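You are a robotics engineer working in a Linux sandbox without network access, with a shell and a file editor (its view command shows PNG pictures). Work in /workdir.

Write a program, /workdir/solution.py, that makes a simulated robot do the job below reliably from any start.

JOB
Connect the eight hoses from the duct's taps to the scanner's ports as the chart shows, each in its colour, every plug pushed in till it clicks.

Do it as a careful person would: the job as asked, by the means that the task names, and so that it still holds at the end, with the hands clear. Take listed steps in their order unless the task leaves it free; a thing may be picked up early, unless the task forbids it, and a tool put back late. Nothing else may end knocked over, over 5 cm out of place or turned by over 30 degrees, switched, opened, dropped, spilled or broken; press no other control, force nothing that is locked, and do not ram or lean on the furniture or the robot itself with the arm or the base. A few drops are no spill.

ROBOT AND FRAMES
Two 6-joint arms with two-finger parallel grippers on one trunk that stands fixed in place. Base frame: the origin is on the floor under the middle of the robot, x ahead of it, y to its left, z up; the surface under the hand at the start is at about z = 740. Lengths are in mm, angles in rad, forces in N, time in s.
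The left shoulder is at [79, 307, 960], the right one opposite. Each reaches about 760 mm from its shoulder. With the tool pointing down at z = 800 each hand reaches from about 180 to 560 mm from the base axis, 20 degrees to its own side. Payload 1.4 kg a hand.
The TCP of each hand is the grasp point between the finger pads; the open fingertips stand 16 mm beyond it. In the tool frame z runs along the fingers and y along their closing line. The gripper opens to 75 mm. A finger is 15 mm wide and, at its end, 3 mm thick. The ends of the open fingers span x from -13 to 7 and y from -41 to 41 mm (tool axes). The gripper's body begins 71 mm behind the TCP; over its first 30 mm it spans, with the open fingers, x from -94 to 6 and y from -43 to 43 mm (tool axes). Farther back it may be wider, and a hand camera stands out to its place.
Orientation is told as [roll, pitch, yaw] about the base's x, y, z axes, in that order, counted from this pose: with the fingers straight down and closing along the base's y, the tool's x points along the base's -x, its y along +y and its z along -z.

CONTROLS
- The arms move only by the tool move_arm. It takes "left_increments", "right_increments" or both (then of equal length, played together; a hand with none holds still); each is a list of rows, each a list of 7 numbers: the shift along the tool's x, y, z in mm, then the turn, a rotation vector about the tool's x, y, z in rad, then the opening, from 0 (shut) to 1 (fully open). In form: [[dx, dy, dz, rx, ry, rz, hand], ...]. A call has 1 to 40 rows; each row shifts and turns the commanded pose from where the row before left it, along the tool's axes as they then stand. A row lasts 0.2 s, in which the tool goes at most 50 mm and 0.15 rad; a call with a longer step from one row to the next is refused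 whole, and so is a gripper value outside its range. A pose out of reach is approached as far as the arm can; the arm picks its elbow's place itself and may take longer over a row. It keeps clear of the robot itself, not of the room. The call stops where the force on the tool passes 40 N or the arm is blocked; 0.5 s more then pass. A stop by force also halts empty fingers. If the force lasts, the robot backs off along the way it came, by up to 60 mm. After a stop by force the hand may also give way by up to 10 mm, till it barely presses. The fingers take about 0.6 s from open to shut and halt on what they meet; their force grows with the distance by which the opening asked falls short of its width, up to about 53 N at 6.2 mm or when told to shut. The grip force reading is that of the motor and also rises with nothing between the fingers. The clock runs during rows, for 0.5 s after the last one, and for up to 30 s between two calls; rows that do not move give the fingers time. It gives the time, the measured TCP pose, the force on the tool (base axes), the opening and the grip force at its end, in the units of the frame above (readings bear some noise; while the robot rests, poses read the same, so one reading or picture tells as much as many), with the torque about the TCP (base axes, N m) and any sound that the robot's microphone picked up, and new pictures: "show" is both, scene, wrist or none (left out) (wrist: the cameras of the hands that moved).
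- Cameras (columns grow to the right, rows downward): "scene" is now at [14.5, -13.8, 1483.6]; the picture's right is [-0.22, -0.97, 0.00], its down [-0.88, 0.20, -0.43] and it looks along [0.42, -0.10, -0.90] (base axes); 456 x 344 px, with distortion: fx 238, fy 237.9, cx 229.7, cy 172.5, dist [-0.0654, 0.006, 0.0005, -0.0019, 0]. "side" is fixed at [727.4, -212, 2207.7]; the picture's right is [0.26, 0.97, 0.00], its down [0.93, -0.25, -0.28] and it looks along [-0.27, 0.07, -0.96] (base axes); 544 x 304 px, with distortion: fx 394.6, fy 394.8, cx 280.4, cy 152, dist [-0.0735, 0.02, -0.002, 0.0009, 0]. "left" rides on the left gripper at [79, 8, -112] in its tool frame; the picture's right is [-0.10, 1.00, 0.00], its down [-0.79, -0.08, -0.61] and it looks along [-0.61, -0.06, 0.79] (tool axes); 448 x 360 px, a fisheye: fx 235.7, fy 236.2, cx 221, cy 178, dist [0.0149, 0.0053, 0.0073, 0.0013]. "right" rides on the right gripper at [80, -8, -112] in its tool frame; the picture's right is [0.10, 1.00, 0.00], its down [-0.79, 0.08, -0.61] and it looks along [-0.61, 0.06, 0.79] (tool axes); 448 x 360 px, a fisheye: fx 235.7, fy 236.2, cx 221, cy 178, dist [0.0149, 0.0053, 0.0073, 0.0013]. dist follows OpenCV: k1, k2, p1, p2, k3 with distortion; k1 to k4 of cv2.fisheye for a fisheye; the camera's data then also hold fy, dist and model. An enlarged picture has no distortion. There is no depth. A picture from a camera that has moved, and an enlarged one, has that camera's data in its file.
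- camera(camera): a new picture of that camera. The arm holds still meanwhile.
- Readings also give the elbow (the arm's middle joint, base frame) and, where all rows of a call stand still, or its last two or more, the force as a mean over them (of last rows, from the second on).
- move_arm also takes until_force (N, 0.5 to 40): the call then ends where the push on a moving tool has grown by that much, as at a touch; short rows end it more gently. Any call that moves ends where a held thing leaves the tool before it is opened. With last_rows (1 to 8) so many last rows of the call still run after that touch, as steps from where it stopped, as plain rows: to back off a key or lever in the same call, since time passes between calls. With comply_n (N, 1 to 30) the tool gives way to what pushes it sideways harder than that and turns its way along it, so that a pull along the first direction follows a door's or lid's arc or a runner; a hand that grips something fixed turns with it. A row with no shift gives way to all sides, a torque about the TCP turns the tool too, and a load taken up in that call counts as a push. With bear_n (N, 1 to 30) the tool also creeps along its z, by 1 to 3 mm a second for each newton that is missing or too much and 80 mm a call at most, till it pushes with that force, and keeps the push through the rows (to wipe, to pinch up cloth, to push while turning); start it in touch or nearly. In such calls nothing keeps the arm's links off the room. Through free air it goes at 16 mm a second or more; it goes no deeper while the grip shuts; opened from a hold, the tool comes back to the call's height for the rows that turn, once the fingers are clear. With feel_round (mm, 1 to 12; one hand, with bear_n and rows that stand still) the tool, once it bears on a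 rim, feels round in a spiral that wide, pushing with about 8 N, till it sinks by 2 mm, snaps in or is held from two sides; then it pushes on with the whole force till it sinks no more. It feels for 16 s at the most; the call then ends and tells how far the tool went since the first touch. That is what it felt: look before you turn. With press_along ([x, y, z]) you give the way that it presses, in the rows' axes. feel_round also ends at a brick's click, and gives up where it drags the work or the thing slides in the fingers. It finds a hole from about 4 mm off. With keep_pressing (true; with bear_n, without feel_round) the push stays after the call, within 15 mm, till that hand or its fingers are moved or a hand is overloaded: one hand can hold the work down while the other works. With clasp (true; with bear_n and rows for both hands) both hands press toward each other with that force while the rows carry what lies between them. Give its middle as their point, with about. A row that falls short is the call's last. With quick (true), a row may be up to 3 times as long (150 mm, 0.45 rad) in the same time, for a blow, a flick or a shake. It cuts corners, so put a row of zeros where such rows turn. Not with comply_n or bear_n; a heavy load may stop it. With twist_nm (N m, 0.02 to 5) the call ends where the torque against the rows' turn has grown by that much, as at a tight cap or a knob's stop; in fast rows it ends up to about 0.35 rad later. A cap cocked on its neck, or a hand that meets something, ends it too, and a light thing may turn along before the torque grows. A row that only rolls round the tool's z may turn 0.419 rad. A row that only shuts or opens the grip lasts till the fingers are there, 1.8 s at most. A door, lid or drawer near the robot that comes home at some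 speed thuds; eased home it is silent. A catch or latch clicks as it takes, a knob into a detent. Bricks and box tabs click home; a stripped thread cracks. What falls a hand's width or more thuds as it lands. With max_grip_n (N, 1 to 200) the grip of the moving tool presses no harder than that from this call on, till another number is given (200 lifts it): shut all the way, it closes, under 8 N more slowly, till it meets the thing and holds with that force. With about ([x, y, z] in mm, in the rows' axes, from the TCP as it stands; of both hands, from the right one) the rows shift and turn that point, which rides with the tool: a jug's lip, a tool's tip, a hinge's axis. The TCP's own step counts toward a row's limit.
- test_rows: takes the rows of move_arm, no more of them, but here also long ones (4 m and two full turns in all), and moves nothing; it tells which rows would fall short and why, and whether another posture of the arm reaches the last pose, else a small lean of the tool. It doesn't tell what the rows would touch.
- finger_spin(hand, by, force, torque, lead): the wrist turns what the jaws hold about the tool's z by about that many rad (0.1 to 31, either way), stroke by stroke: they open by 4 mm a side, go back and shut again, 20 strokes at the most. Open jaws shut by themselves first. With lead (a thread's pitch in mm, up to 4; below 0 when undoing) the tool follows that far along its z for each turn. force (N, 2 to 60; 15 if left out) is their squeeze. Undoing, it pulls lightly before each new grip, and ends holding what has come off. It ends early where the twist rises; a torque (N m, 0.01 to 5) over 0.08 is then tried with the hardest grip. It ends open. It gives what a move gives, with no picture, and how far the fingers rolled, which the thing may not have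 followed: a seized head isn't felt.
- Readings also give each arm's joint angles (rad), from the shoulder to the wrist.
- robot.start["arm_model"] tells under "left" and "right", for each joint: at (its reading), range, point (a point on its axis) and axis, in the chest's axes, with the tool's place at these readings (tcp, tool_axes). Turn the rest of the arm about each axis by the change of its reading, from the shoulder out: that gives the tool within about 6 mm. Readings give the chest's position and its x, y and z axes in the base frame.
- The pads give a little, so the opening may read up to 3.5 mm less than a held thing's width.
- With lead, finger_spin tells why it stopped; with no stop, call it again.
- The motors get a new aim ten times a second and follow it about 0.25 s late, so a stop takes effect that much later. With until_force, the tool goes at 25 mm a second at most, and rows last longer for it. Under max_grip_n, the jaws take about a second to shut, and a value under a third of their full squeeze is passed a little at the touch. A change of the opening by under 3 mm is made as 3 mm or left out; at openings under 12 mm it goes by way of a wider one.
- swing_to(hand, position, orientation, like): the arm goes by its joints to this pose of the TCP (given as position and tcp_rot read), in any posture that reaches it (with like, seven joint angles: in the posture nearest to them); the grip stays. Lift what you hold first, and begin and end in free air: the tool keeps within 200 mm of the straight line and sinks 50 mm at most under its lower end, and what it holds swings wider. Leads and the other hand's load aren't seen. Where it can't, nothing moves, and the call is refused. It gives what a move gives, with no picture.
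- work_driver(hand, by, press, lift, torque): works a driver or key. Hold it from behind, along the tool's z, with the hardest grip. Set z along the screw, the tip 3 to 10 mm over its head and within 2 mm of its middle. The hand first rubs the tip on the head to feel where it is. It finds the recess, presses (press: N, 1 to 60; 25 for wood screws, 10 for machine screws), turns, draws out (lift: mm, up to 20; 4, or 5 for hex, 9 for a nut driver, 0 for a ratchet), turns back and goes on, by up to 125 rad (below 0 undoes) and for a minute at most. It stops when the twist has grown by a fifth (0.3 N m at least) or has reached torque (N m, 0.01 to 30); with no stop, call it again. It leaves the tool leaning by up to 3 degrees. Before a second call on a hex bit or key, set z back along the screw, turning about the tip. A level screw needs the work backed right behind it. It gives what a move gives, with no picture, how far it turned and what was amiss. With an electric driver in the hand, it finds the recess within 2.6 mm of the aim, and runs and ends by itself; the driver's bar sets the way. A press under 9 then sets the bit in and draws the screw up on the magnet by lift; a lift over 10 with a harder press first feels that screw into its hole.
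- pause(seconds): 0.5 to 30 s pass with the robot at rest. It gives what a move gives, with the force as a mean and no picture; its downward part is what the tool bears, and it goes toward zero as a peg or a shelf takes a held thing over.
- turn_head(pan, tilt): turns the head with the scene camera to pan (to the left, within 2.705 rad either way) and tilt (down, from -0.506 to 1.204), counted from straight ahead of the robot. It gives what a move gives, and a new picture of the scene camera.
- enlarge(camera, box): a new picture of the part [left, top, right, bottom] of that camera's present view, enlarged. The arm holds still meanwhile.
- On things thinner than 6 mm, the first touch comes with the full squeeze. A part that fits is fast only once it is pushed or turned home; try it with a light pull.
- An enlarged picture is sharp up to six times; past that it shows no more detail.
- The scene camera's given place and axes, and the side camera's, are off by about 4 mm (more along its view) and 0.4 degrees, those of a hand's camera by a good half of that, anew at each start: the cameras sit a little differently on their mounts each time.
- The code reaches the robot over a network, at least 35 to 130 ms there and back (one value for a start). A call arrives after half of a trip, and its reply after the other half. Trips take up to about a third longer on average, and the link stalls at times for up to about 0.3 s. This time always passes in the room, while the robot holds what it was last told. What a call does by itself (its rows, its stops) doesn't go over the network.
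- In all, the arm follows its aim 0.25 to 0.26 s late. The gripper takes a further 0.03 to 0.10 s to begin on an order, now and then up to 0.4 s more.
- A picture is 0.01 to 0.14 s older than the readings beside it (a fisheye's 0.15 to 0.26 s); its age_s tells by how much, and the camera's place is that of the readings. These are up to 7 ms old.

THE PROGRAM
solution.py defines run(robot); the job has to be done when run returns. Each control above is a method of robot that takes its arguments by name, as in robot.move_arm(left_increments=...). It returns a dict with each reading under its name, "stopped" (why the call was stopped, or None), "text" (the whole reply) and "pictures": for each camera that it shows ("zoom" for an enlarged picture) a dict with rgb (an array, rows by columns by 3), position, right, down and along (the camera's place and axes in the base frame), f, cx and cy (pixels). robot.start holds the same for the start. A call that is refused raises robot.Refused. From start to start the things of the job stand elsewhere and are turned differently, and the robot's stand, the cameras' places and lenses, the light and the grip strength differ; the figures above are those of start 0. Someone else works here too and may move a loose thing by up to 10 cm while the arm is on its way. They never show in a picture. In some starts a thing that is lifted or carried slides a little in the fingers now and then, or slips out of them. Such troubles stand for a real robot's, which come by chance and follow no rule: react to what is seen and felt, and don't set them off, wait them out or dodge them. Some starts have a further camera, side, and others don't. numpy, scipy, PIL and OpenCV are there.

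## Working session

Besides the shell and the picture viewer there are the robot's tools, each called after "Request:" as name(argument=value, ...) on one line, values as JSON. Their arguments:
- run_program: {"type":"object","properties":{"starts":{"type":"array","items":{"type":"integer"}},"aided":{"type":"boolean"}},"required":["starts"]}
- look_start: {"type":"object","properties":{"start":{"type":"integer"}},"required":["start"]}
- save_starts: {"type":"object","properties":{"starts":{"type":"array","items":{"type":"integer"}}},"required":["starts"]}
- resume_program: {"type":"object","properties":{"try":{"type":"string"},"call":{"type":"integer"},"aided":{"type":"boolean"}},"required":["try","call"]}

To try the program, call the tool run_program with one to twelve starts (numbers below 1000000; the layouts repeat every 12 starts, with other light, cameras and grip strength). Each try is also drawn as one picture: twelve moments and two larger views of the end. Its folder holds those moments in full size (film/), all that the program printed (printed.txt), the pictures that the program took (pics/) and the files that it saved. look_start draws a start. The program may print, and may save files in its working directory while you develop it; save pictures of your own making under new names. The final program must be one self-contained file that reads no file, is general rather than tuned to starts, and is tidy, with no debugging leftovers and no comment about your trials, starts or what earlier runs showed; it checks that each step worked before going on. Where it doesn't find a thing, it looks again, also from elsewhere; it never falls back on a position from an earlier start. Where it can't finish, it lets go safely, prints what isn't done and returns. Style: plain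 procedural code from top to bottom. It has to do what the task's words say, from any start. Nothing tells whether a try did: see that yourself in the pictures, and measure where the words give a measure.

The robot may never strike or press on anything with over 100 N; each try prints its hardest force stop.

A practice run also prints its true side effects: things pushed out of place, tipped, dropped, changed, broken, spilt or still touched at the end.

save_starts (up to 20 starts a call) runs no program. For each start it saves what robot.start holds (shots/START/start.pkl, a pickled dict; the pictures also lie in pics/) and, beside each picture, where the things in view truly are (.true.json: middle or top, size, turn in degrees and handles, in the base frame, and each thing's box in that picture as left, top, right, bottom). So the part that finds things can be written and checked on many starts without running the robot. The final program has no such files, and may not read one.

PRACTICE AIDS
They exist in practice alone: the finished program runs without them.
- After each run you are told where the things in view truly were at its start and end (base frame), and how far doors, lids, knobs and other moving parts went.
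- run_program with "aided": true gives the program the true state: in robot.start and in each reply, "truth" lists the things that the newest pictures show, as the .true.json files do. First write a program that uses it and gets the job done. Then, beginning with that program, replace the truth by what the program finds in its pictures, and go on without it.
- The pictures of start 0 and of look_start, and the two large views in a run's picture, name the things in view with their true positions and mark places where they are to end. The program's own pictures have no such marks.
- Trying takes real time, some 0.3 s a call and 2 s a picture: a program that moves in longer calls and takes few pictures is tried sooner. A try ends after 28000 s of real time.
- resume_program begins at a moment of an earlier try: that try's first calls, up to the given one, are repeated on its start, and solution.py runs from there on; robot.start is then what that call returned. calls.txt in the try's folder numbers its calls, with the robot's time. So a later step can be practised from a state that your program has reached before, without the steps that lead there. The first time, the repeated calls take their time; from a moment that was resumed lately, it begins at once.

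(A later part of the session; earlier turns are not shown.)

```bash
cd /workdir; wc -l src/*.py; cat src/p1_geom.py src/p2_motion.py
```

```text
   73 src/dev.py
  134 src/p1_geom.py
  310 src/p2_motion.py
  142 src/p3_rig.py
  195 src/p4_plugs.py
   72 src/p5_plates.py
  204 src/p6_grips.py
  335 src/p7_table.py
  325 src/p8_insert.py
  144 src/p9_main.py
 1934 total
"""Connects the eight test hoses from the duct's taps to the scanner's ports.

The head camera finds the rig and reads the chart. One hand picks a hose up by a plug, the other
takes the plug that hangs down, and each hand aims its plug by its own camera and pushes it home.
Lengths are in mm, angles in rad unless a name or comment says degrees.
"""
import itertools

import cv2
import numpy as np
from scipy.optimize import linear_sum_assignment
from scipy.spatial.transform import Rotation

SIDE = {"left": 1, "right": -1}
OTHER = {"left": "right", "right": "left"}
UP = np.array([0.0, 0.0, 1.0])
TABLE = 740.0

# The rig, in its own frame: origin on the table under the middle of the port row, x toward the duct.
PORTS = {str(i + 1): np.array([0.0, 147.0 - 42 * i, 40.0]) for i in range(8)}
TAPS = {name: np.array([168.0, y, 108.0])
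        for name, y in zip("ABCDEFGH", (175, 135, 95, 55, -55, -95, -135, -175))}
HOLES = {**PORTS, **TAPS}
# The flat tops that hold the holes: the holes' names and the bounds in x and y.
PLATES = {"scanner": ("12345678", (-42, 16, -171, 171)),
          "red": ("ABCD", (138.5, 178, 39, 191)),
          "blue": ("EFGH", (138.5, 178, -191, -39))}


# ---------------------------------------------------------------- geometry

def unit(v):
    v = np.asarray(v, float)
    return v / np.linalg.norm(v)


def turn(vector):
    """Rotation matrix of a rotation vector."""
    return cv2.Rodrigues(np.asarray(vector, float))[0]


def turn_vector(matrix):
    return Rotation.from_matrix(matrix).as_rotvec()


def turn_onto(a, b):
    """The smallest rotation that takes direction a to direction b."""
    axis = np.cross(a, b)
    return turn(axis / max(np.linalg.norm(axis), 1e-9) * np.arctan2(np.linalg.norm(axis), np.dot(a, b)))


def angle_between(a, b):
    """In degrees."""
    return np.degrees(np.arctan2(np.linalg.norm(np.cross(a, b)), np.dot(a, b)))


def level(degrees):
    """The horizontal direction with this bearing."""
    return np.array([np.cos(np.radians(degrees)), np.sin(np.radians(degrees)), 0.0])


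def tool_axes(heading, tilt):
    """Tool axes with the fingers leaning by tilt toward heading (degrees); the camera is on the other side."""
    return turn(UP * np.radians(heading)) @ turn([0, -np.radians(tilt), 0]) @ np.diag([-1.0, 1.0, -1.0])


def camera_axes(pic):
    return np.array([pic["right"], pic["down"], pic["along"]], float).T


def project(pic, points):
    """Pixels at which a picture shows these points."""
    c = (np.asarray(points, float) - np.asarray(pic["position"], float)) @ camera_axes(pic)
    k = pic.get("dist")
    if pic.get("model") == "fisheye":
        r = np.maximum(np.hypot(c[..., 0], c[..., 1]), 1e-9)
        t = np.arctan2(r, c[..., 2])
        scale = t * (1 + k[0] * t**2 + k[1] * t**4 + k[2] * t**6 + k[3] * t**8) / r
        x, y = c[..., 0] * scale, c[..., 1] * scale
    else:
        depth = np.maximum(c[..., 2], 1e-3)
        x, y = c[..., 0] / depth, c[..., 1] / depth
        if k is not None:
            r2 = np.minimum(x * x + y * y, 3.0)
            radial = 1 + k[0] * r2 + k[1] * r2**2 + k[4] * r2**3
            x, y = (x * radial + 2 * k[2] * x * y + k[3] * (r2 + 2 * x * x),
                    y * radial + 2 * k[3] * x * y + k[2] * (r2 + 2 * y * y))
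    return np.stack([pic["f"] * x + pic["cx"], pic.get("fy", pic["f"]) * y + pic["cy"]], -1)


def sight_line(pic, pixel):
    """Direction in which an enlarged (undistorted) picture looks at this pixel."""
    x, y = (pixel[0] - pic["cx"]) / pic["f"], (pixel[1] - pic["cy"]) / pic.get("fy", pic["f"])
    return unit(camera_axes(pic) @ [x, y, 1.0])


def sample(image, pixels):
    """The image's values at these pixels (rows by columns by 2); zero outside."""
    pixels = np.clip(pixels, -9999, 9999).astype(np.float32)
    return cv2.remap(image.astype(np.float32), pixels[..., 0], pixels[..., 1], cv2.INTER_LINEAR)


def grid(bounds, step, z):
    """Points of a level plane; rows run along x and columns along y."""
    x, y = np.meshgrid(np.arange(bounds[0], bounds[1] + step / 2, step),
                       np.arange(bounds[2], bounds[3] + step / 2, step), indexing="ij")
    return np.stack([x, y, np.full_like(x, z, dtype=float)], -1)


def placed(frame, points):
    """Points given in a frame (origin, axes), in the base frame."""
    return frame[0] + np.asarray(points, float) @ frame[1].T


def solve(residuals, x, scale, pull, rounds=10):
    """Gauss-Newton from x. Residuals well over scale count for little; pull draws x toward zero."""
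    for _ in range(rounds):
        here = residuals(x)
        slopes = np.array([(residuals(x + d) - here) / 0.02 for d in np.eye(len(x)) * 0.02])
        weighted = slopes / (1 + (here / scale)**2) / len(here)
        step = np.linalg.solve(weighted @ slopes.T + pull**2 * np.eye(len(x)), weighted @ here + pull**2 * x)
        x = x - step / max(abs(step).max(), 1)
        if abs(step).max() < 0.01:
            break
    return x


def blur(image, sigma):
    return cv2.GaussianBlur(image, (0, 0), sigma)


def disc(diameter):
    return cv2.getStructuringElement(cv2.MORPH_ELLIPSE, (diameter, diameter))


# ---------------------------------------------------------------- the arms

# Joints, in this order: bearing, shoulder, elbow bend, wrist pitch, wrist yaw, roll.
LOW = np.array([-2.5, -1.53, 0.15, -1.53, -1.53, -2.05])
HIGH = np.array([2.5, 2.05, 2.81, 1.53, 1.53, 2.05])
UPPER_ARM, FOREARM, WRIST_LINK, WRIST_TO_TCP = 263.9, 252.1, 74.0, np.array([44.0, 0.0, 166.3])
STIFFNESS = np.array([80.0, 80.0, 80.0, 10.0, 10.0, 10.0])          # N m per rad
FRICTION = np.array([0.0045, 0.009, 0.008, 0.010, 0.006, 0.006])    # lead at which a joint starts to move

LINK = {}     # the robot and its newest readings
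STATE = {}    # what the program has commanded and found out


class Trouble(Exception):
    """A step has failed."""


def call(control, **arguments):
    try:
        reply = getattr(LINK["robot"], control)(**arguments)
    except LINK["robot"].Refused as refusal:
        raise Trouble(f"{control} was refused: {refusal}") from None
    dev_call(control, arguments, reply)  # DEV
    if "left_position" in reply:
        LINK["readings"] = reply
    return reply


def reading(hand, name):
    return LINK["readings"][f"{hand}_{name}"]


def pose(hand):
    """The measured place and axes of the tool."""
    axes = Rotation.from_euler("xyz", reading(hand, "tcp_rot")).as_matrix() @ np.diag([-1.0, 1.0, -1.0])
    return np.array(reading(hand, "position"), float), axes


def arm_base(hand):
    return np.array([60.0, 300.0 * SIDE[hand], 960.0])


def arm_pose(hand, q):
    """The tool's place and axes at these joint angles."""
    ahead = level(np.degrees(q[0]))
    pitch = q[1] + q[2] + q[3] + 0.24
    upper, fore, link, normal = (np.sin(a) * ahead + np.cos(a) * UP
                                 for a in (q[1], q[1] + q[2], pitch, pitch - np.pi / 2))
    z = np.cos(q[4]) * link + np.sin(q[4]) * np.array([-ahead[1], ahead[0], 0.0])
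    x = -turn(-z * q[5]) @ normal
    axes = np.column_stack([x, np.cross(z, x), z])
    wrist = arm_base(hand) + 20 * ahead + UPPER_ARM * upper + FOREARM * fore + WRIST_LINK * link
    return wrist + axes @ WRIST_TO_TCP, axes


def arm_joints(hand, position, axes):
    """The joint angles for a tool pose; out of reach, the elbow comes out straight."""
    wrist = position - axes @ WRIST_TO_TCP - arm_base(hand)
    bearing = np.arctan2(wrist[1], wrist[0])
    ahead = level(np.degrees(bearing))
    z = axes[:, 2]
    pitch = np.arctan2(z @ ahead, z[2]) % (2 * np.pi)
    out, high = wrist @ ahead - 20 - WRIST_LINK * np.sin(pitch), wrist[2] - WRIST_LINK * np.cos(pitch)
    bend = np.arccos(np.clip((out**2 + high**2 - UPPER_ARM**2 - FOREARM**2) / (2 * UPPER_ARM * FOREARM), -1, 1))
    shoulder = np.arctan2(out, high) - np.arctan2(FOREARM * np.sin(bend), UPPER_ARM + FOREARM * np.cos(bend))
    normal = np.sin(pitch) * UP - np.cos(pitch) * ahead
    yaw = np.arcsin(np.clip(z[1] * ahead[0] - z[0] * ahead[1], -1, 1))
    roll = np.arctan2(-normal @ axes[:, 1], -normal @ axes[:, 0])
    return np.array([bearing, shoulder, bend, pitch - shoulder - bend - 0.24, yaw, roll])


def joints(hand):
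    return arm_joints(hand, *pose(hand))


def slack(hand, position, axes):
    """How far the nearest joint is from its limit in this pose; below zero it is out of reach."""
    q = arm_joints(hand, position, axes)
    return min((q - LOW).min(), (HIGH - q).min())


def jacobian(hand, q, point):
    """How a point that rides with the tool moves, in mm per rad of each joint (3 by 6)."""
    position, axes = arm_pose(hand, q)
    local = axes.T @ (point - position)
    return np.column_stack([(placed(arm_pose(hand, q + d), local) - point) / 1e-4 for d in np.eye(6) * 1e-4])


def rows_between(hand, before, after, count):
    """So many rows of move_arm that lead the commanded joints from one aim to the next."""
    poses = [arm_pose(hand, q) for q in np.linspace(before, after, count + 1)]
    return [[*map(float, r0.T @ (p1 - p0)), *map(float, turn_vector(r0.T @ r1)), STATE["opening"][hand]]
            for (p0, r0), (p1, r1) in zip(poses, poses[1:])]


def swing(hand, position, axes, **options):
    """Takes a hand to a pose by its joints, which leaves it with a known command."""
    angles = Rotation.from_matrix(axes @ np.diag([-1.0, 1.0, -1.0])).as_euler("xyz")
    reply = call("swing_to", hand=hand, position=position.tolist(), orientation=angles.tolist(), **options)
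    STATE["aim"][hand] = arm_joints(hand, position, axes)
    if reply["stopped"]:
        STATE["aim"] = {hand: joints(hand) for hand in SIDE}
    STATE["sag"][hand] = np.zeros(6)
    log("  swung", hand, np.round(1000 * (STATE["aim"][hand] - joints(hand))))  # DEV


def settle(hand):
    """Makes a hand's present pose its command, which is unknown after a move that fell short."""
    try:
        swing(hand, *pose(hand), like=list(reading(hand, "joint angles")))
    except Trouble:
        log("NOTE not settled")  # DEV
        STATE["aim"][hand] = joints(hand) + STATE["sag"][hand]


def play(aims, **options):
    """Leads the commanded joints of one or both hands through lists of aims, one row each if they are near."""
    rows = {hand: [] for hand in aims}
    longest = np.array([44, 0.135]) * (3 if options.get("quick") else 1)
    for k in range(len(next(iter(aims.values())))):
        for count in itertools.count(1):
            steps = {hand: rows_between(hand, ([STATE["aim"][hand]] + aims[hand])[k], aims[hand][k], count) for hand in aims}
            if (np.linalg.norm(np.array(list(steps.values()))[..., :6].reshape(-1, 2, 3), axis=2) <= longest).all():
                break
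        rows = {hand: rows[hand] + steps[hand] for hand in aims}
    for first in range(0, len(next(iter(rows.values()))), 40):
        reply = call("move_arm", **{f"{hand}_increments": rows[hand][first:first + 40] for hand in aims}, **options)
        if reply["stopped"]:
            STATE["aim"] = {hand: joints(hand) for hand in SIDE}
            return reply
        if "out of reach" in reply["text"]:
            for hand in aims:
                settle(hand)
            return {**reply, "stopped": "out of reach"}
    STATE["aim"].update({hand: aims[hand][-1] for hand in aims})
    return reply


def move(goals, speed=170.0, **options):
    """Moves hands straight to their goals (place, axes), each joint's command leading by its friction and sag."""
    if any(slack(hand, *goal) < min(0, slack(hand, *pose(hand))) for hand, goal in goals.items()):
        raise Trouble("a place is out of reach")
    starts = {hand: pose(hand) for hand in goals}
    turns = {hand: turn_vector(starts[hand][1].T @ goals[hand][1]) for hand in goals}
    length = max(max(np.linalg.norm(goals[hand][0] - starts[hand][0]), 300 * np.linalg.norm(turns[hand]))
                 for hand in goals)
    shares = np.linspace(0, 1, int(length / (0.2 * speed)) + 2)
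    aims, begins, ways = {}, {}, {}
    for hand, (position, axes) in starts.items():
        path = np.array([arm_joints(hand, position + s * (goals[hand][0] - position), axes @ turn(s * turns[hand]))
                         for s in shares])
        if (path[1:] < LOW).any() or (path[1:] > HIGH).any() or abs(np.diff(path, axis=0)).max() > 0.5:
            path = np.linspace(path[0], path[-1], len(shares))
        way = np.clip(np.diff(path, axis=0) / 0.001, -1, 1)
        aims[hand] = list(np.clip(path[1:] + STATE["sag"][hand] + way * FRICTION, LOW, HIGH))
        aims[hand] += aims[hand][-1:] * 2
        begins[hand], ways[hand] = path[0], way[-1]
    reply = play(aims, **options)
    for hand in goals:
        if not reply["stopped"]:
            note_sag(hand, begins[hand], ways[hand])
        dev_move(hand, goals[hand])  # DEV
    return reply


def note_sag(hand, before, way):
    """Learns from a move by how much the joints rest off their command, friction aside."""
    q = joints(hand)
    lag = STATE["aim"][hand] - q
    sag = STATE["sag"][hand]
    moved = (abs(q - before) > 0.003) & (abs(way) == 1)
    sag = np.where(moved, sag + 0.7 * (lag - way * FRICTION - sag), np.clip(sag, lag - FRICTION, lag + FRICTION))
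    STATE["sag"][hand] = np.clip(sag, -0.03, 0.03)


def grip(hand, opening):
    """Sets the fingers' opening (mm) and returns the width that they come to."""
    STATE["opening"][hand] = opening / 75
    play({hand: [STATE["aim"][hand]]})
    return reading(hand, "grip_width")


def arm_bearing(hand, position):
    """The bearing (degrees) of a place from the arm's base."""
    away = position - arm_base(hand)
    return np.degrees(np.arctan2(away[1], away[0]))


def in_line(hand, position, tilt, roll=0.0):
    """A pose in which the tool leans away from the arm's base by tilt and is rolled clockwise by roll (degrees)."""
    position = np.array(position, float)
    return position, tool_axes(arm_bearing(hand, position), tilt) @ turn(UP * np.radians(roll))


def shifted(hand, way):
    """The present pose, shifted as far along this way as the arm reaches."""
    position, axes = pose(hand)
    shares = [share for share in np.linspace(0, 1, 21) if slack(hand, position + share * way, axes) > 0.05]
    return position + max(shares, default=0.0) * way, axes


def rise(hand, height):
    """The pose straight above the present one, as near to this height as the arm reaches."""
    return shifted(hand, UP * max(height - pose(hand)[0][2], 0))


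def park(*hands):
    """Takes hands up and out to their sides, out of the head camera's view, and gives them a known command."""
    homes = {hand: in_line(hand, (190, 560 * SIDE[hand], 1020), 15) for hand in hands}
    homes = {hand: home for hand, home in homes.items() if np.linalg.norm(home[0] - pose(hand)[0]) > 20}
    lifts = {hand: rise(hand, 1010) for hand in homes if pose(hand)[0][2] < 980}
    for goals in (lifts, homes):
        if goals:
            move(goals, 220)
    for hand, home in homes.items():
        swing(hand, *home)


# ---------------------------------------------------------------- taking pictures

def turn_head(pan, tilt):
    STATE["head"] = call("turn_head", pan=float(pan), tilt=float(tilt))["pictures"]["scene"]
    return balanced("scene", STATE["head"])


def balanced(camera, pic):
    """A picture without its camera's colour cast and mounting error."""
    shift = pose(camera)[1] @ STATE["mount error"][camera] if camera in SIDE else 0.0
    return {**pic, "rgb": pic["rgb"] * STATE["gains"][camera], "position": np.array(pic["position"], float) + shift}


def hand_camera(hand):
    """The hand camera's data where the hand now is, without a picture."""
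    position, axes = pose(hand)
    lens, place, mount = STATE["mount"][hand]
    right, down, along = (axes @ mount).T
    return {**lens, "position": position + axes @ (place + STATE["mount error"][hand]),
            "right": right, "down": down, "along": along}


def close_up(camera, points, margin=0.0):
    """An enlarged picture that holds these points with a margin (mm) round them."""
    view = STATE["head"] if camera == "scene" else hand_camera(camera)
    full = np.array(view["rgb"].shape[1::-1], float)
    shape = full / full[0] if camera == "scene" else np.ones(2)
    points = np.reshape(points, (-1, 1, 3)) + margin * np.r_[camera_axes(view).T[:2], -camera_axes(view).T[:2]]
    pixels = np.clip(project(view, points.reshape(-1, 3)), 0, full)
    size = shape * min(max(full[0] / 6, *(np.ptp(pixels, axis=0) / shape)), (full / shape).min())
    corner = np.clip((pixels.min(0) + pixels.max(0) - size) / 2, 0, full - size)
    reply = call("enlarge", camera=camera, box=[int(v) for v in (*corner, *(corner + size))])
    return balanced(camera, reply["pictures"]["zoom"])


def note_cast(camera, pic):
    """Takes the light parts of a picture, which are mostly table, for grey."""
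    pixels = pic["rgb"].reshape(-1, 3).astype(np.float32)
    light = pixels[(pixels.sum(1) >= np.percentile(pixels.sum(1), 50)) & (pixels.max(1) < 250)]
    grey = np.median(light / light.mean(1, keepdims=True), axis=0) if len(light) > 100 else np.ones(3)
    STATE["gains"][camera] = STATE["gains"][camera] / np.clip(grey, 0.8, 1.2).astype(np.float32)


def calibrate(hand):
    """Finds where a hand's camera truly sits from its view of the open fingertips against the table."""
    tool, tip = pose(hand), np.array([5.0, 39.5, 16.0])
    pic = close_up(hand, placed(tool, [tip, tip * (1, -1, 1)]), 19)
    note_cast(hand, pic)
    wedge = np.ones((70, 70), np.float32)
    cv2.fillPoly(wedge, [np.array([[45, 15], [53, 17], [62, 57], [61, 70], [3, 70], [39, 18]])], 0)
    window = tip + grid((-15, 15, -15, 15), 0.2, 0)[..., :2] @ [[-0.82, 0, -0.57], [0, -1, 0]] + (-4, 2, -3)
    across, sums = [], []
    for side in ((1, 1, 1), (1, -1, 1)):
        bright = sample(pic["rgb"].max(axis=2), project(pic, placed(tool, window * side)))
        dark = np.percentile(bright[bright > 0], 12)
        cell, score = peak(cv2.matchTemplate(np.clip(bright, dark, 1.5 * dark + 20), blur(wedge, 1.5),
                                             cv2.TM_CCOEFF_NORMED))
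        if score < 0.6:
            return False
        seen = placed(tool, sample(window, (cell[::-1] + (45, 15))[None, None])[0, 0] * side)
        ray = tool[1].T @ unit(seen - pic["position"])
        across.append(np.eye(3) - np.outer(ray, ray))
        sums.append(across[-1] @ (tip * side))
    error = np.linalg.solve(sum(across), sum(sums)) - STATE["mount"][hand][1]
    log("mount", hand, error, STATE["gains"][hand])  # DEV
    if np.linalg.norm(error) < 10:
        STATE["mount error"][hand] = error
    return np.linalg.norm(error) < 10


def begin(robot):
    """Takes the robot over and calibrates its cameras."""
    LINK.update(robot=robot, readings=robot.start)
    STATE.update({"aim": {}, "sag": {}, "opening": {}, "mount": {}, "mount error": {}, "held": {},
                  "gains": {camera: np.ones(3, np.float32) for camera in ("scene", *SIDE)},
                  "hole offset": {hand: 8 * UP for hand in SIDE}, "free spot": {hand: (420, 60) for hand in SIDE},
                  "done": [], "in seal": [], "clicked": set(), "failed at": []})
    note_cast("scene", robot.start["pictures"]["scene"])
    for hand in SIDE:
        position, axes = pose(hand)
        pic = robot.start["pictures"][hand]
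        STATE["aim"][hand] = joints(hand)
        STATE["sag"][hand] = np.zeros(6)
        STATE["opening"][hand] = 1.0
        STATE["mount"][hand] = (pic, axes.T @ (pic["position"] - position), axes.T @ camera_axes(pic))
        STATE["mount error"][hand] = np.zeros(3)
    hands = list(SIDE)
    for x, y in ((340, 430), (300, 480), (380, 400)):
        if hands:
            move({hand: in_line(hand, (x, y * SIDE[hand], 950), 0) for hand in hands})
        hands = [hand for hand in hands if not calibrate(hand)]
```

```bash
cd /workdir; cat src/p7_table.py
```

```text
# ---------------------------------------------------------------- hoses on the table

def box(x, y, z):
    return np.array(list(itertools.product(x, y, z)), float)


def arches():
    """Boxes, in the rig's frame, round the hoses that are already connected."""
    return [box((-12, 180), (min(TAPS[tap][1], PORTS[port][1]) - 12, max(TAPS[tap][1], PORTS[port][1]) + 12), (40, 195))
            for tap, port, _ in STATE["done"]]


SCANNER, DUCT = box((-48, 20), (-180, 180), (0, 42)), box((120, 200), (-238, 238), (0, 110))
CHART = box((265, 420), (-222, 222), (0, 350))
CAMERA = box((67, 95), (-20, 20), (-128, -100))
FINGERTIP = np.array([3.0, 0.0, 16.0])


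def gripper(opening):
    """Points on the wedge-shaped fingers and on the gripper's body, in the tool's frame."""
    fingers = [box((back, 5), (-opening / 2 - thick, opening / 2 + thick), (z,))
               for back, thick, z in ((-8, 3, 16), (-30, 10, -8), (-52, 17, -31), (-92, 26, -55))]
    return np.vstack([*fingers, box((-94, -45, 6), (-43, 0, 43), (-80,)), box((-74, -14), (-30, 30), (-120, -170))])


def reaches(hand, position, axes, room=0.08):
    """Whether the hand gets to a pose with room to spare in its joints, clear of the robot's platform."""
    points = placed((position, axes), np.vstack([gripper(20), STATE["mount"][hand][1]]))
    points[-1, 0] -= 30
    on_platform = (points[:, 0] < 165) & (abs(points[:, 1]) < 450) & (points[:, 2] < 915)
    return slack(hand, position, axes) >= room and not on_platform.any()


def clears_rig(position, axes, margin):
    """Whether the open hand can come straight down to a pose and stay so far (mm) from the rig."""
    origin, rig_axes = STATE["frame"]["scanner"]
    local = (placed((position, axes), np.vstack([gripper(36), CAMERA])) - origin) @ rig_axes
    local = np.vstack([local, local + 35 * UP, local + 70 * UP])
    return not any(((local > solid.min(0) - margin) & (local < solid.max(0) + margin)).all(axis=1).any()
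                   for solid in (SCANNER, DUCT, CHART, *arches()))


def is_free(hand, position, axes):
    """Whether the hand can come down to a pose, even if that turns out to lie a little nearer or farther off."""
    nearer, farther = position - (18, 10 * SIDE[hand], 0), position + 12 * level(arm_bearing(hand, position))
    return (reaches(hand, position, axes) and clears_rig(position, axes, 6) and reaches(hand, nearer, axes, -1)
            and all(reaches(hand, farther + height * UP, axes, 0.02) for height in (0, 70)))


def beside_rig(hand, distance, x=0.0, z=LYING):
    """The place that lies so far to a hand's side of the rig's middle, x beyond the port row and at height z."""
    return placed(STATE["frame"]["scanner"], (x, SIDE[hand] * distance, 0)) * (1, 1, 0) + z * UP


def top_view(rgb, eye, bounds, colour, z=LYING):
    """A picture of these bounds of the table, one pixel to the mm, with its share of a hose colour outside the rig."""
    view = {"rgb": rgb, "share": colour_share(rgb, colour, 1), "position": eye, "right": (0, 1, 0), "down": (1, 0, 0),
            "along": (0, 0, -1), "f": eye[2] - z, "cx": eye[1] - bounds[2], "cy": eye[0] - bounds[0]}
    for solid in (box((132, 184), (-199, 199), (70, 110)), CHART, *arches()) if eye[2] > 1300 else ():
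        outline = cv2.convexHull(project(view, placed(STATE["frame"]["scanner"], solid)).astype(np.int32))
        cv2.fillConvexPoly(view["share"], outline, 0)
    return view


def on_table(view, pixel):
    return view["position"] + (pixel[1] - view["cy"], pixel[0] - view["cx"], -view["f"])


def survey(hand, colour):
    """The head camera's view of the table on a hand's side of the rig."""
    bounds = (150, 790, *np.sort(np.round([beside_rig(hand, 110)[1], beside_rig(hand, 640)[1]])))
    eye = turn_head(np.arctan2(np.mean(bounds[2:]), 400), 0.95)["position"]
    return top_view(head_view(grid(bounds, 1, LYING), 2, 2), eye, bounds, colour)


def failures_near(point):
    return sum(np.linalg.norm(point[:2] - place[:2]) < 30 for place in STATE["failed at"])


def grasp_pose(plug, skew, lean):
    """The tool pose that takes a lying plug, leaning (degrees) toward its pin."""
    axes = tool_axes(np.degrees(np.arctan2(-plug[1][1, 0], -plug[1][0, 0])) + skew, -lean)
    return plug[0] - axes @ TABLE_GRIP, axes


def best_plug(hand, view):
    """The easiest way to take a lying plug, as (cost, plug, skew of the hand, opening); None if none can be taken."""
    thick = cv2.morphologyEx(view["share"], cv2.MORPH_OPEN, disc(9))
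    choices = []
    for (plug, misfit), skew in itertools.product(lying_plugs(view, [3, 3, 0.01, 0.01, 0.01, 15]), (0, -6, 6, -12, 12)):
        if is_free(hand, *grasp_pose(plug, skew, 35)):
            behind = placed((plug[0], turn(UP * np.radians(skew)) @ plug[1]), grid((-130, -30, -45, 45), 1, 0))
            under_hand = sample(thick, project(view, behind)).sum() / 330
            cost = 3 * under_hand + 8 * misfit + (skew / 12)**2 + 2.5 * failures_near(plug[0])
            for opening in (33, 27):
                lane = grid((-24, 12, 11, opening / 2 + 10), 1, -4)
                beside = sample(view["share"], project(view, placed(plug, np.vstack([lane, lane * (1, -1, 1)])))).sum() / 37
                choices.append((cost + beside + (33 - opening) / 12, plug, skew, opening))
    dev_choices(hand, view, choices)  # DEV
    return min(choices, key=lambda choice: choice[0], default=None)


def come_over(hand, tool, height):
    """Brings the open hand to this height over a pose on the table, from above."""
    lifts = [lift for lift in (60, 30, 0) if not lift or slack(hand, tool[0] + UP * (height + lift), tool[1]) > 0.03]
    carry({hand: (tool[0] + UP * (height + lifts[0]), tool[1])})
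    carry({hand: (tool[0] + UP * height, tool[1])}, 120)


def find_lying(hand, colour, expected, reach):
    """A lying plug as the hand's camera sees it, within reach (mm) of where it is expected."""
    pic = close_up(hand, expected[0], reach + 24)
    found = [(np.linalg.norm((plug[0] - expected[0])[:2]), plug)
             for plug, _ in lying_plugs(coloured(pic, colour, expected[0]), [4, 4, 5, 4, 4, 15])
             if angle_between(plug[1][:, 0], expected[1][:, 0]) < 30]
    distance, plug = min(found, key=lambda item: item[0], default=(np.inf, None))
    if distance > reach:
        raise Trouble("the plug is not where it was seen")
    quality = 0  # DEV
    if reach < 20:
        plug, quality = sharpened(pic, plug)
    dev_plug("lying", hand, pic, plug, 0, quality)  # DEV
    return plug


def touch_down(hand, tool):
    """Lowers a hand slowly to a pose at which it may meet the table; the lag of its joints then says nothing of their sag."""
    sag = STATE["sag"][hand]
    move({hand: tool}, 45)
    STATE["sag"][hand] = sag


def feel_down(hand):
    """Lowers a hand by steps of its shoulder till the fingertips rest on the table."""
    step = 0.016 * np.eye(6)[1]
    for _ in range(6):
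        tip = placed(pose(hand), FINGERTIP)
        free_fall = -jacobian(hand, joints(hand), tip)[2] @ step
        play({hand: [STATE["aim"][hand] + step] * 2})
        log("  feel", round(free_fall, 1), (placed(pose(hand), FINGERTIP) - tip).round(1), round(placed(pose(hand), FINGERTIP)[2], 1))  # DEV
        if (tip - placed(pose(hand), FINGERTIP))[2] < 0.5 * free_fall:
            return


def pick_plug(hand, colour, plug, skew, opening):
    """Takes a lying plug, looking at it again on the way down. If the hand comes to rest on something, it leans less."""
    STATE["opening"][hand] = 50 / 75
    come_over(hand, grasp_pose(plug, skew, 35), 70)
    plug = find_lying(hand, colour, plug, 34)
    STATE["opening"][hand] = opening / 75
    lean, correction = 35, np.zeros(3)
    for tries in range(5):
        position, axes = grasp_pose(plug, skew, lean)
        if not clears_rig(position, axes, -5):
            raise Trouble("the plug lies too near the rig")
        carry({hand: (position + correction + 20 * UP, axes)}, 100)
        if tries:
            touch_down(hand, (position + correction, axes))
        plug = find_lying(hand, colour, plug, 16)
        off, pin = pose(hand)[1].T @ (plug[0] - pose(hand)[0]) - TABLE_GRIP, pose(hand)[1].T @ plug[1][:, 0]
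        if abs(off @ PIN_WAY) < 3.3 + 0.3 * tries and abs(off[1]) < opening / 2 - 8 and off @ SIGHT < 3.2 + 0.4 * tries:
            if close_on(hand, plug):
                return
            raise Trouble("the fingers did not close on the plug")
        if tries:
            correction += 0.7 * (position - pose(hand)[0]) * (1, 1, 0)
            lean = max(lean - 3 * (off @ SIGHT > 3.5), 28)
        else:
            lean = np.clip(np.degrees(np.arctan2(pin[0], pin[2])) - 20, 28, 39)
        while lean > 33 and not reaches(hand, *grasp_pose(plug, skew, lean), 0.04):
            lean -= 1
    raise Trouble("the fingers do not get down to the plug")


def hose_pieces(view):
    """Short straight pieces of hose in a view of the table: how crowded each is, its middle and its bearing."""
    scores = []
    for bearing in range(0, 180, 15):
        along, across, _ = abs(np.moveaxis(grid((-28, 28, -28, 28), 1, 0) @ turn(UP * np.radians(bearing)), -1, 0))
        line, lanes = (along < 9) & (across < 1.8), (along < 12) & (across > 7) & (across < 22)
        scores.append(cv2.filter2D(view["share"], -1, line / line.sum() - 3 * lanes / lanes.sum()))
    score, bearings = np.max(scores, axis=0), 15 * np.argmax(scores, axis=0)
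    pieces = []
    for row, column in sorted(np.argwhere(score > 0.4), key=lambda cell: -score[tuple(cell)]):
        middle = on_table(view, (column, row))
        if all(np.linalg.norm(middle - piece[1]) > 9 for piece in pieces):
            pieces.append((1 - score[row, column], middle, bearings[row, column]))
    return pieces


def pinch_pose(place, axes):
    return place - axes @ FINGERTIP, axes


def best_pinch(hand, view):
    """The best way to take a hose itself, close behind a plug: its cost, the place, the tool's axes and the way to the plug."""
    plugs = [on_table(view, pixel) for pixel, _ in lumps(view["share"], 5.5)]
    choices = []
    for (crowding, middle, bearing), turned in itertools.product(hose_pieces(view), (0, 180)):
        way = level(bearing + turned)
        from_plug = min([abs(np.linalg.norm(plug - middle) - 85) / 35 + angle_between(plug - middle, way) / 20
                         for plug in plugs] + [4])
        cost = 3 * crowding + from_plug + 2 * failures_near(middle)
        for back, skew, tilt in itertools.product((0, 180), (0, -15, 15, -30, 30), (10, -10, 25, 38, 46)):
            choices.append((cost + (skew / 25)**2 + abs(tilt - 10) / 30, middle, bearing + turned + back + skew, tilt, way))
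    best = None
    for cost, middle, heading, tilt, way in sorted(choices, key=lambda choice: choice[0]):
        if best is not None and cost > best[0]:
            break
        tool = pinch_pose(middle - 10 * UP, tool_axes(heading, tilt))
        if is_free(hand, *tool):
            cost += 6 * max(0.6 - arm_joints(hand, *tool)[2], 0) + 1.5 * (not clears_rig(*tool, 20))
            if best is None or cost < best[0]:
                best = cost, middle, tool[1], way
                chosen = middle, heading, tilt, cost  # DEV
    if best is not None: dev_pinch(view, *chosen)  # DEV
    return best


def find_hose(hand, colour, middle, axes):
    """The point of a hose near this one, and at its height, that the hand can take, as the hand's camera sees it."""
    bounds = np.round(np.repeat(middle[:2], 2)) + (-60, 60, -60, 60)
    pic = close_up(hand, middle, 60)
    view = top_view(sample(pic["rgb"], project(pic, grid(bounds, 1, middle[2]))), pic["position"], bounds, colour, middle[2])
    pieces = [place for _, place, bearing in hose_pieces(view)
              if abs(level(bearing) @ axes[:, 1]) < 0.75 and np.linalg.norm(place - middle) < 35
              and arm_joints(hand, *pinch_pose(place, axes))[2] > 0.3]
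    if not pieces:
        raise Trouble("the hose is not where it was seen")
    return min(pieces, key=lambda place: np.linalg.norm(place - middle))


def pinch_hose(hand, colour, middle, axes):
    """Takes a hose itself, with the fingertips resting lightly on the table.

    The camera judges the hose's place by its height; after a miss, that is known from where the table was felt.
    """
    for _ in range(3):
        STATE["opening"][hand] = 32 / 75
        come_over(hand, pinch_pose(middle, axes), 45)
        middle = find_hose(hand, colour, middle, axes)
        carry({hand: pinch_pose(middle + 10 * UP, axes)}, 80)
        if placed(pose(hand), FINGERTIP)[2] > TABLE + 42:
            raise Trouble("the hand is held up over the hose")
        touch_down(hand, pinch_pose(middle - 8 * UP, axes))
        feel_down(hand)
        dev_image("down", overlay(close_up(hand, placed(pose(hand), FINGERTIP), 40), text="%d down" % _N[0]))  # DEV
        grip(hand, 0)
        log("pinched", reading(hand, "grip_width"), placed(pose(hand), FINGERTIP) - middle, "elbow", joints(hand)[2])  # DEV
        middle[2] = placed(pose(hand), FINGERTIP)[2] + 1
        carry({hand: rise(hand, pose(hand)[0][2] + 40)}, 100)
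        if grips(hand):
            return
    raise Trouble("the fingers did not close on the hose")


def joined_to(view, middle):
    """The coloured patch in a view of the table to which a point belongs."""
    labels = cv2.connectedComponents((view["share"] > 0.5).astype(np.uint8))[1]
    label = labels[tuple(np.round(project(view, middle)).astype(int)[::-1])]
    return ((labels == label) & (labels > 0)).astype(np.float32)


def bend_side(view, middle, way):
    """1 if the hose that is taken here bends round to the left of the way to its plug, else -1."""
    behind = grid((-100, -10, -50, 50), 1, 0)
    seen = sample(joined_to(view, middle), project(view, placed((middle, plug_axes(way, UP)), behind)))
    return 1 if (seen * behind[..., 1]).sum() > 0 else -1


def crosswise(hand, place, plug_ahead):
    """A pose at this place that holds a pinched hose square to the arm, the plug beside the fingers pointing inward."""
    sign = -1 if plug_ahead else 1
    poses = [(place, tool_axes(arm_bearing(hand, place) + sign * SIDE[hand] * turned, sign * tilt))
             for turned in (88, 70, 50) for tilt in (10, 25, 0, 40)]
    return next((tool for tool in poses if reaches(hand, *tool)), in_line(hand, place, 55))


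def lay_down(hand, plug_ahead=False, bend=0):
    """Lays the hose that a hand holds beside the rig, going sideways as it does so in order to spread the two ends.

    A hose that is still low down is first drawn out from the rig.
    """
    STATE["held"].pop(hand, None)
    distance, x = STATE["free spot"][hand]
    aside = SIDE[hand] * bend
    first = beside_rig(hand, distance, x, 850) if pose(hand)[0][2] < 850 else beside_rig(hand, 350, x, 1220)
    for place in (first, beside_rig(hand, distance - 40, x + 90 * aside, 990), beside_rig(hand, distance, x - 30 * aside, 778)):
        move({hand: crosswise(hand, place, plug_ahead)}, 140)
    grip(hand, 45)
    move({hand: rise(hand, 900)})


def free_spot(hand, view, middle):
    """Where the hose that is taken here is best laid down again: how far to the side, and how far beyond the port row."""
    own = joined_to(view, middle)
    others = view["share"] * (1 - own * (own.sum() < 3000))

    def cost(spot):
        place, plug = beside_rig(hand, *spot), beside_rig(hand, spot[0] - 90, spot[1])
        covered = [sample(others, project(view, area)).sum()
                   for area in (place + grid((-75, 75, -110, 110), 1, 0), plug + grid((-60, 60, -45, 45), 1, 0))]
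        return covered[0] + 2 * covered[1] + 4 * np.linalg.norm((plug - (380, 300 * SIDE[hand], 0))[:2])
    return min(itertools.product((385, 420, 455), range(20, 201, 20)), key=cost)


def pick_up(near, colour):
    """Picks a hose of this colour up by a plug. If no plug lies well, or only the very fingertips get it, a hose is laid anew."""
    park(*SIDE)
    for hand in (near, OTHER[near]):
        view = survey(hand, colour)
        plug = best_plug(hand, view)
        pinch = best_pinch(hand, view) if plug is None or plug[0] > 5 else None
        if pinch is not None and (plug is None or pinch[0] + 4 < plug[0]):
            _, middle, axes, way = pinch
            STATE["failed at"].append(middle)
            STATE["free spot"][hand] = free_spot(hand, view, middle)
            log("spot", STATE["free spot"][hand], bend_side(view, middle, way))  # DEV
            pinch_hose(hand, colour, middle, axes)
            lay_down(hand, way @ axes[:, 0] < 0, bend_side(view, middle, way))
            return
        if plug is not None:
            STATE["failed at"].append(plug[1][0])
            STATE["free spot"][hand] = free_spot(hand, view, plug[1][0])
            pick_plug(hand, colour, *plug[1:])
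            carry({hand: rise(hand, pose(hand)[0][2] + 110)}, 100)
            inspect(hand, colour)
            middle, axes = STATE["held"][hand]
            if middle @ SIGHT > 15.6 or abs(axes[1, 0]) > 0.045:
                log("NOTE shallow grip")  # DEV
                lay_down(hand)
            STATE["failed at"].clear()
            return
    raise Trouble(f"no {colour} hose can be taken")
```

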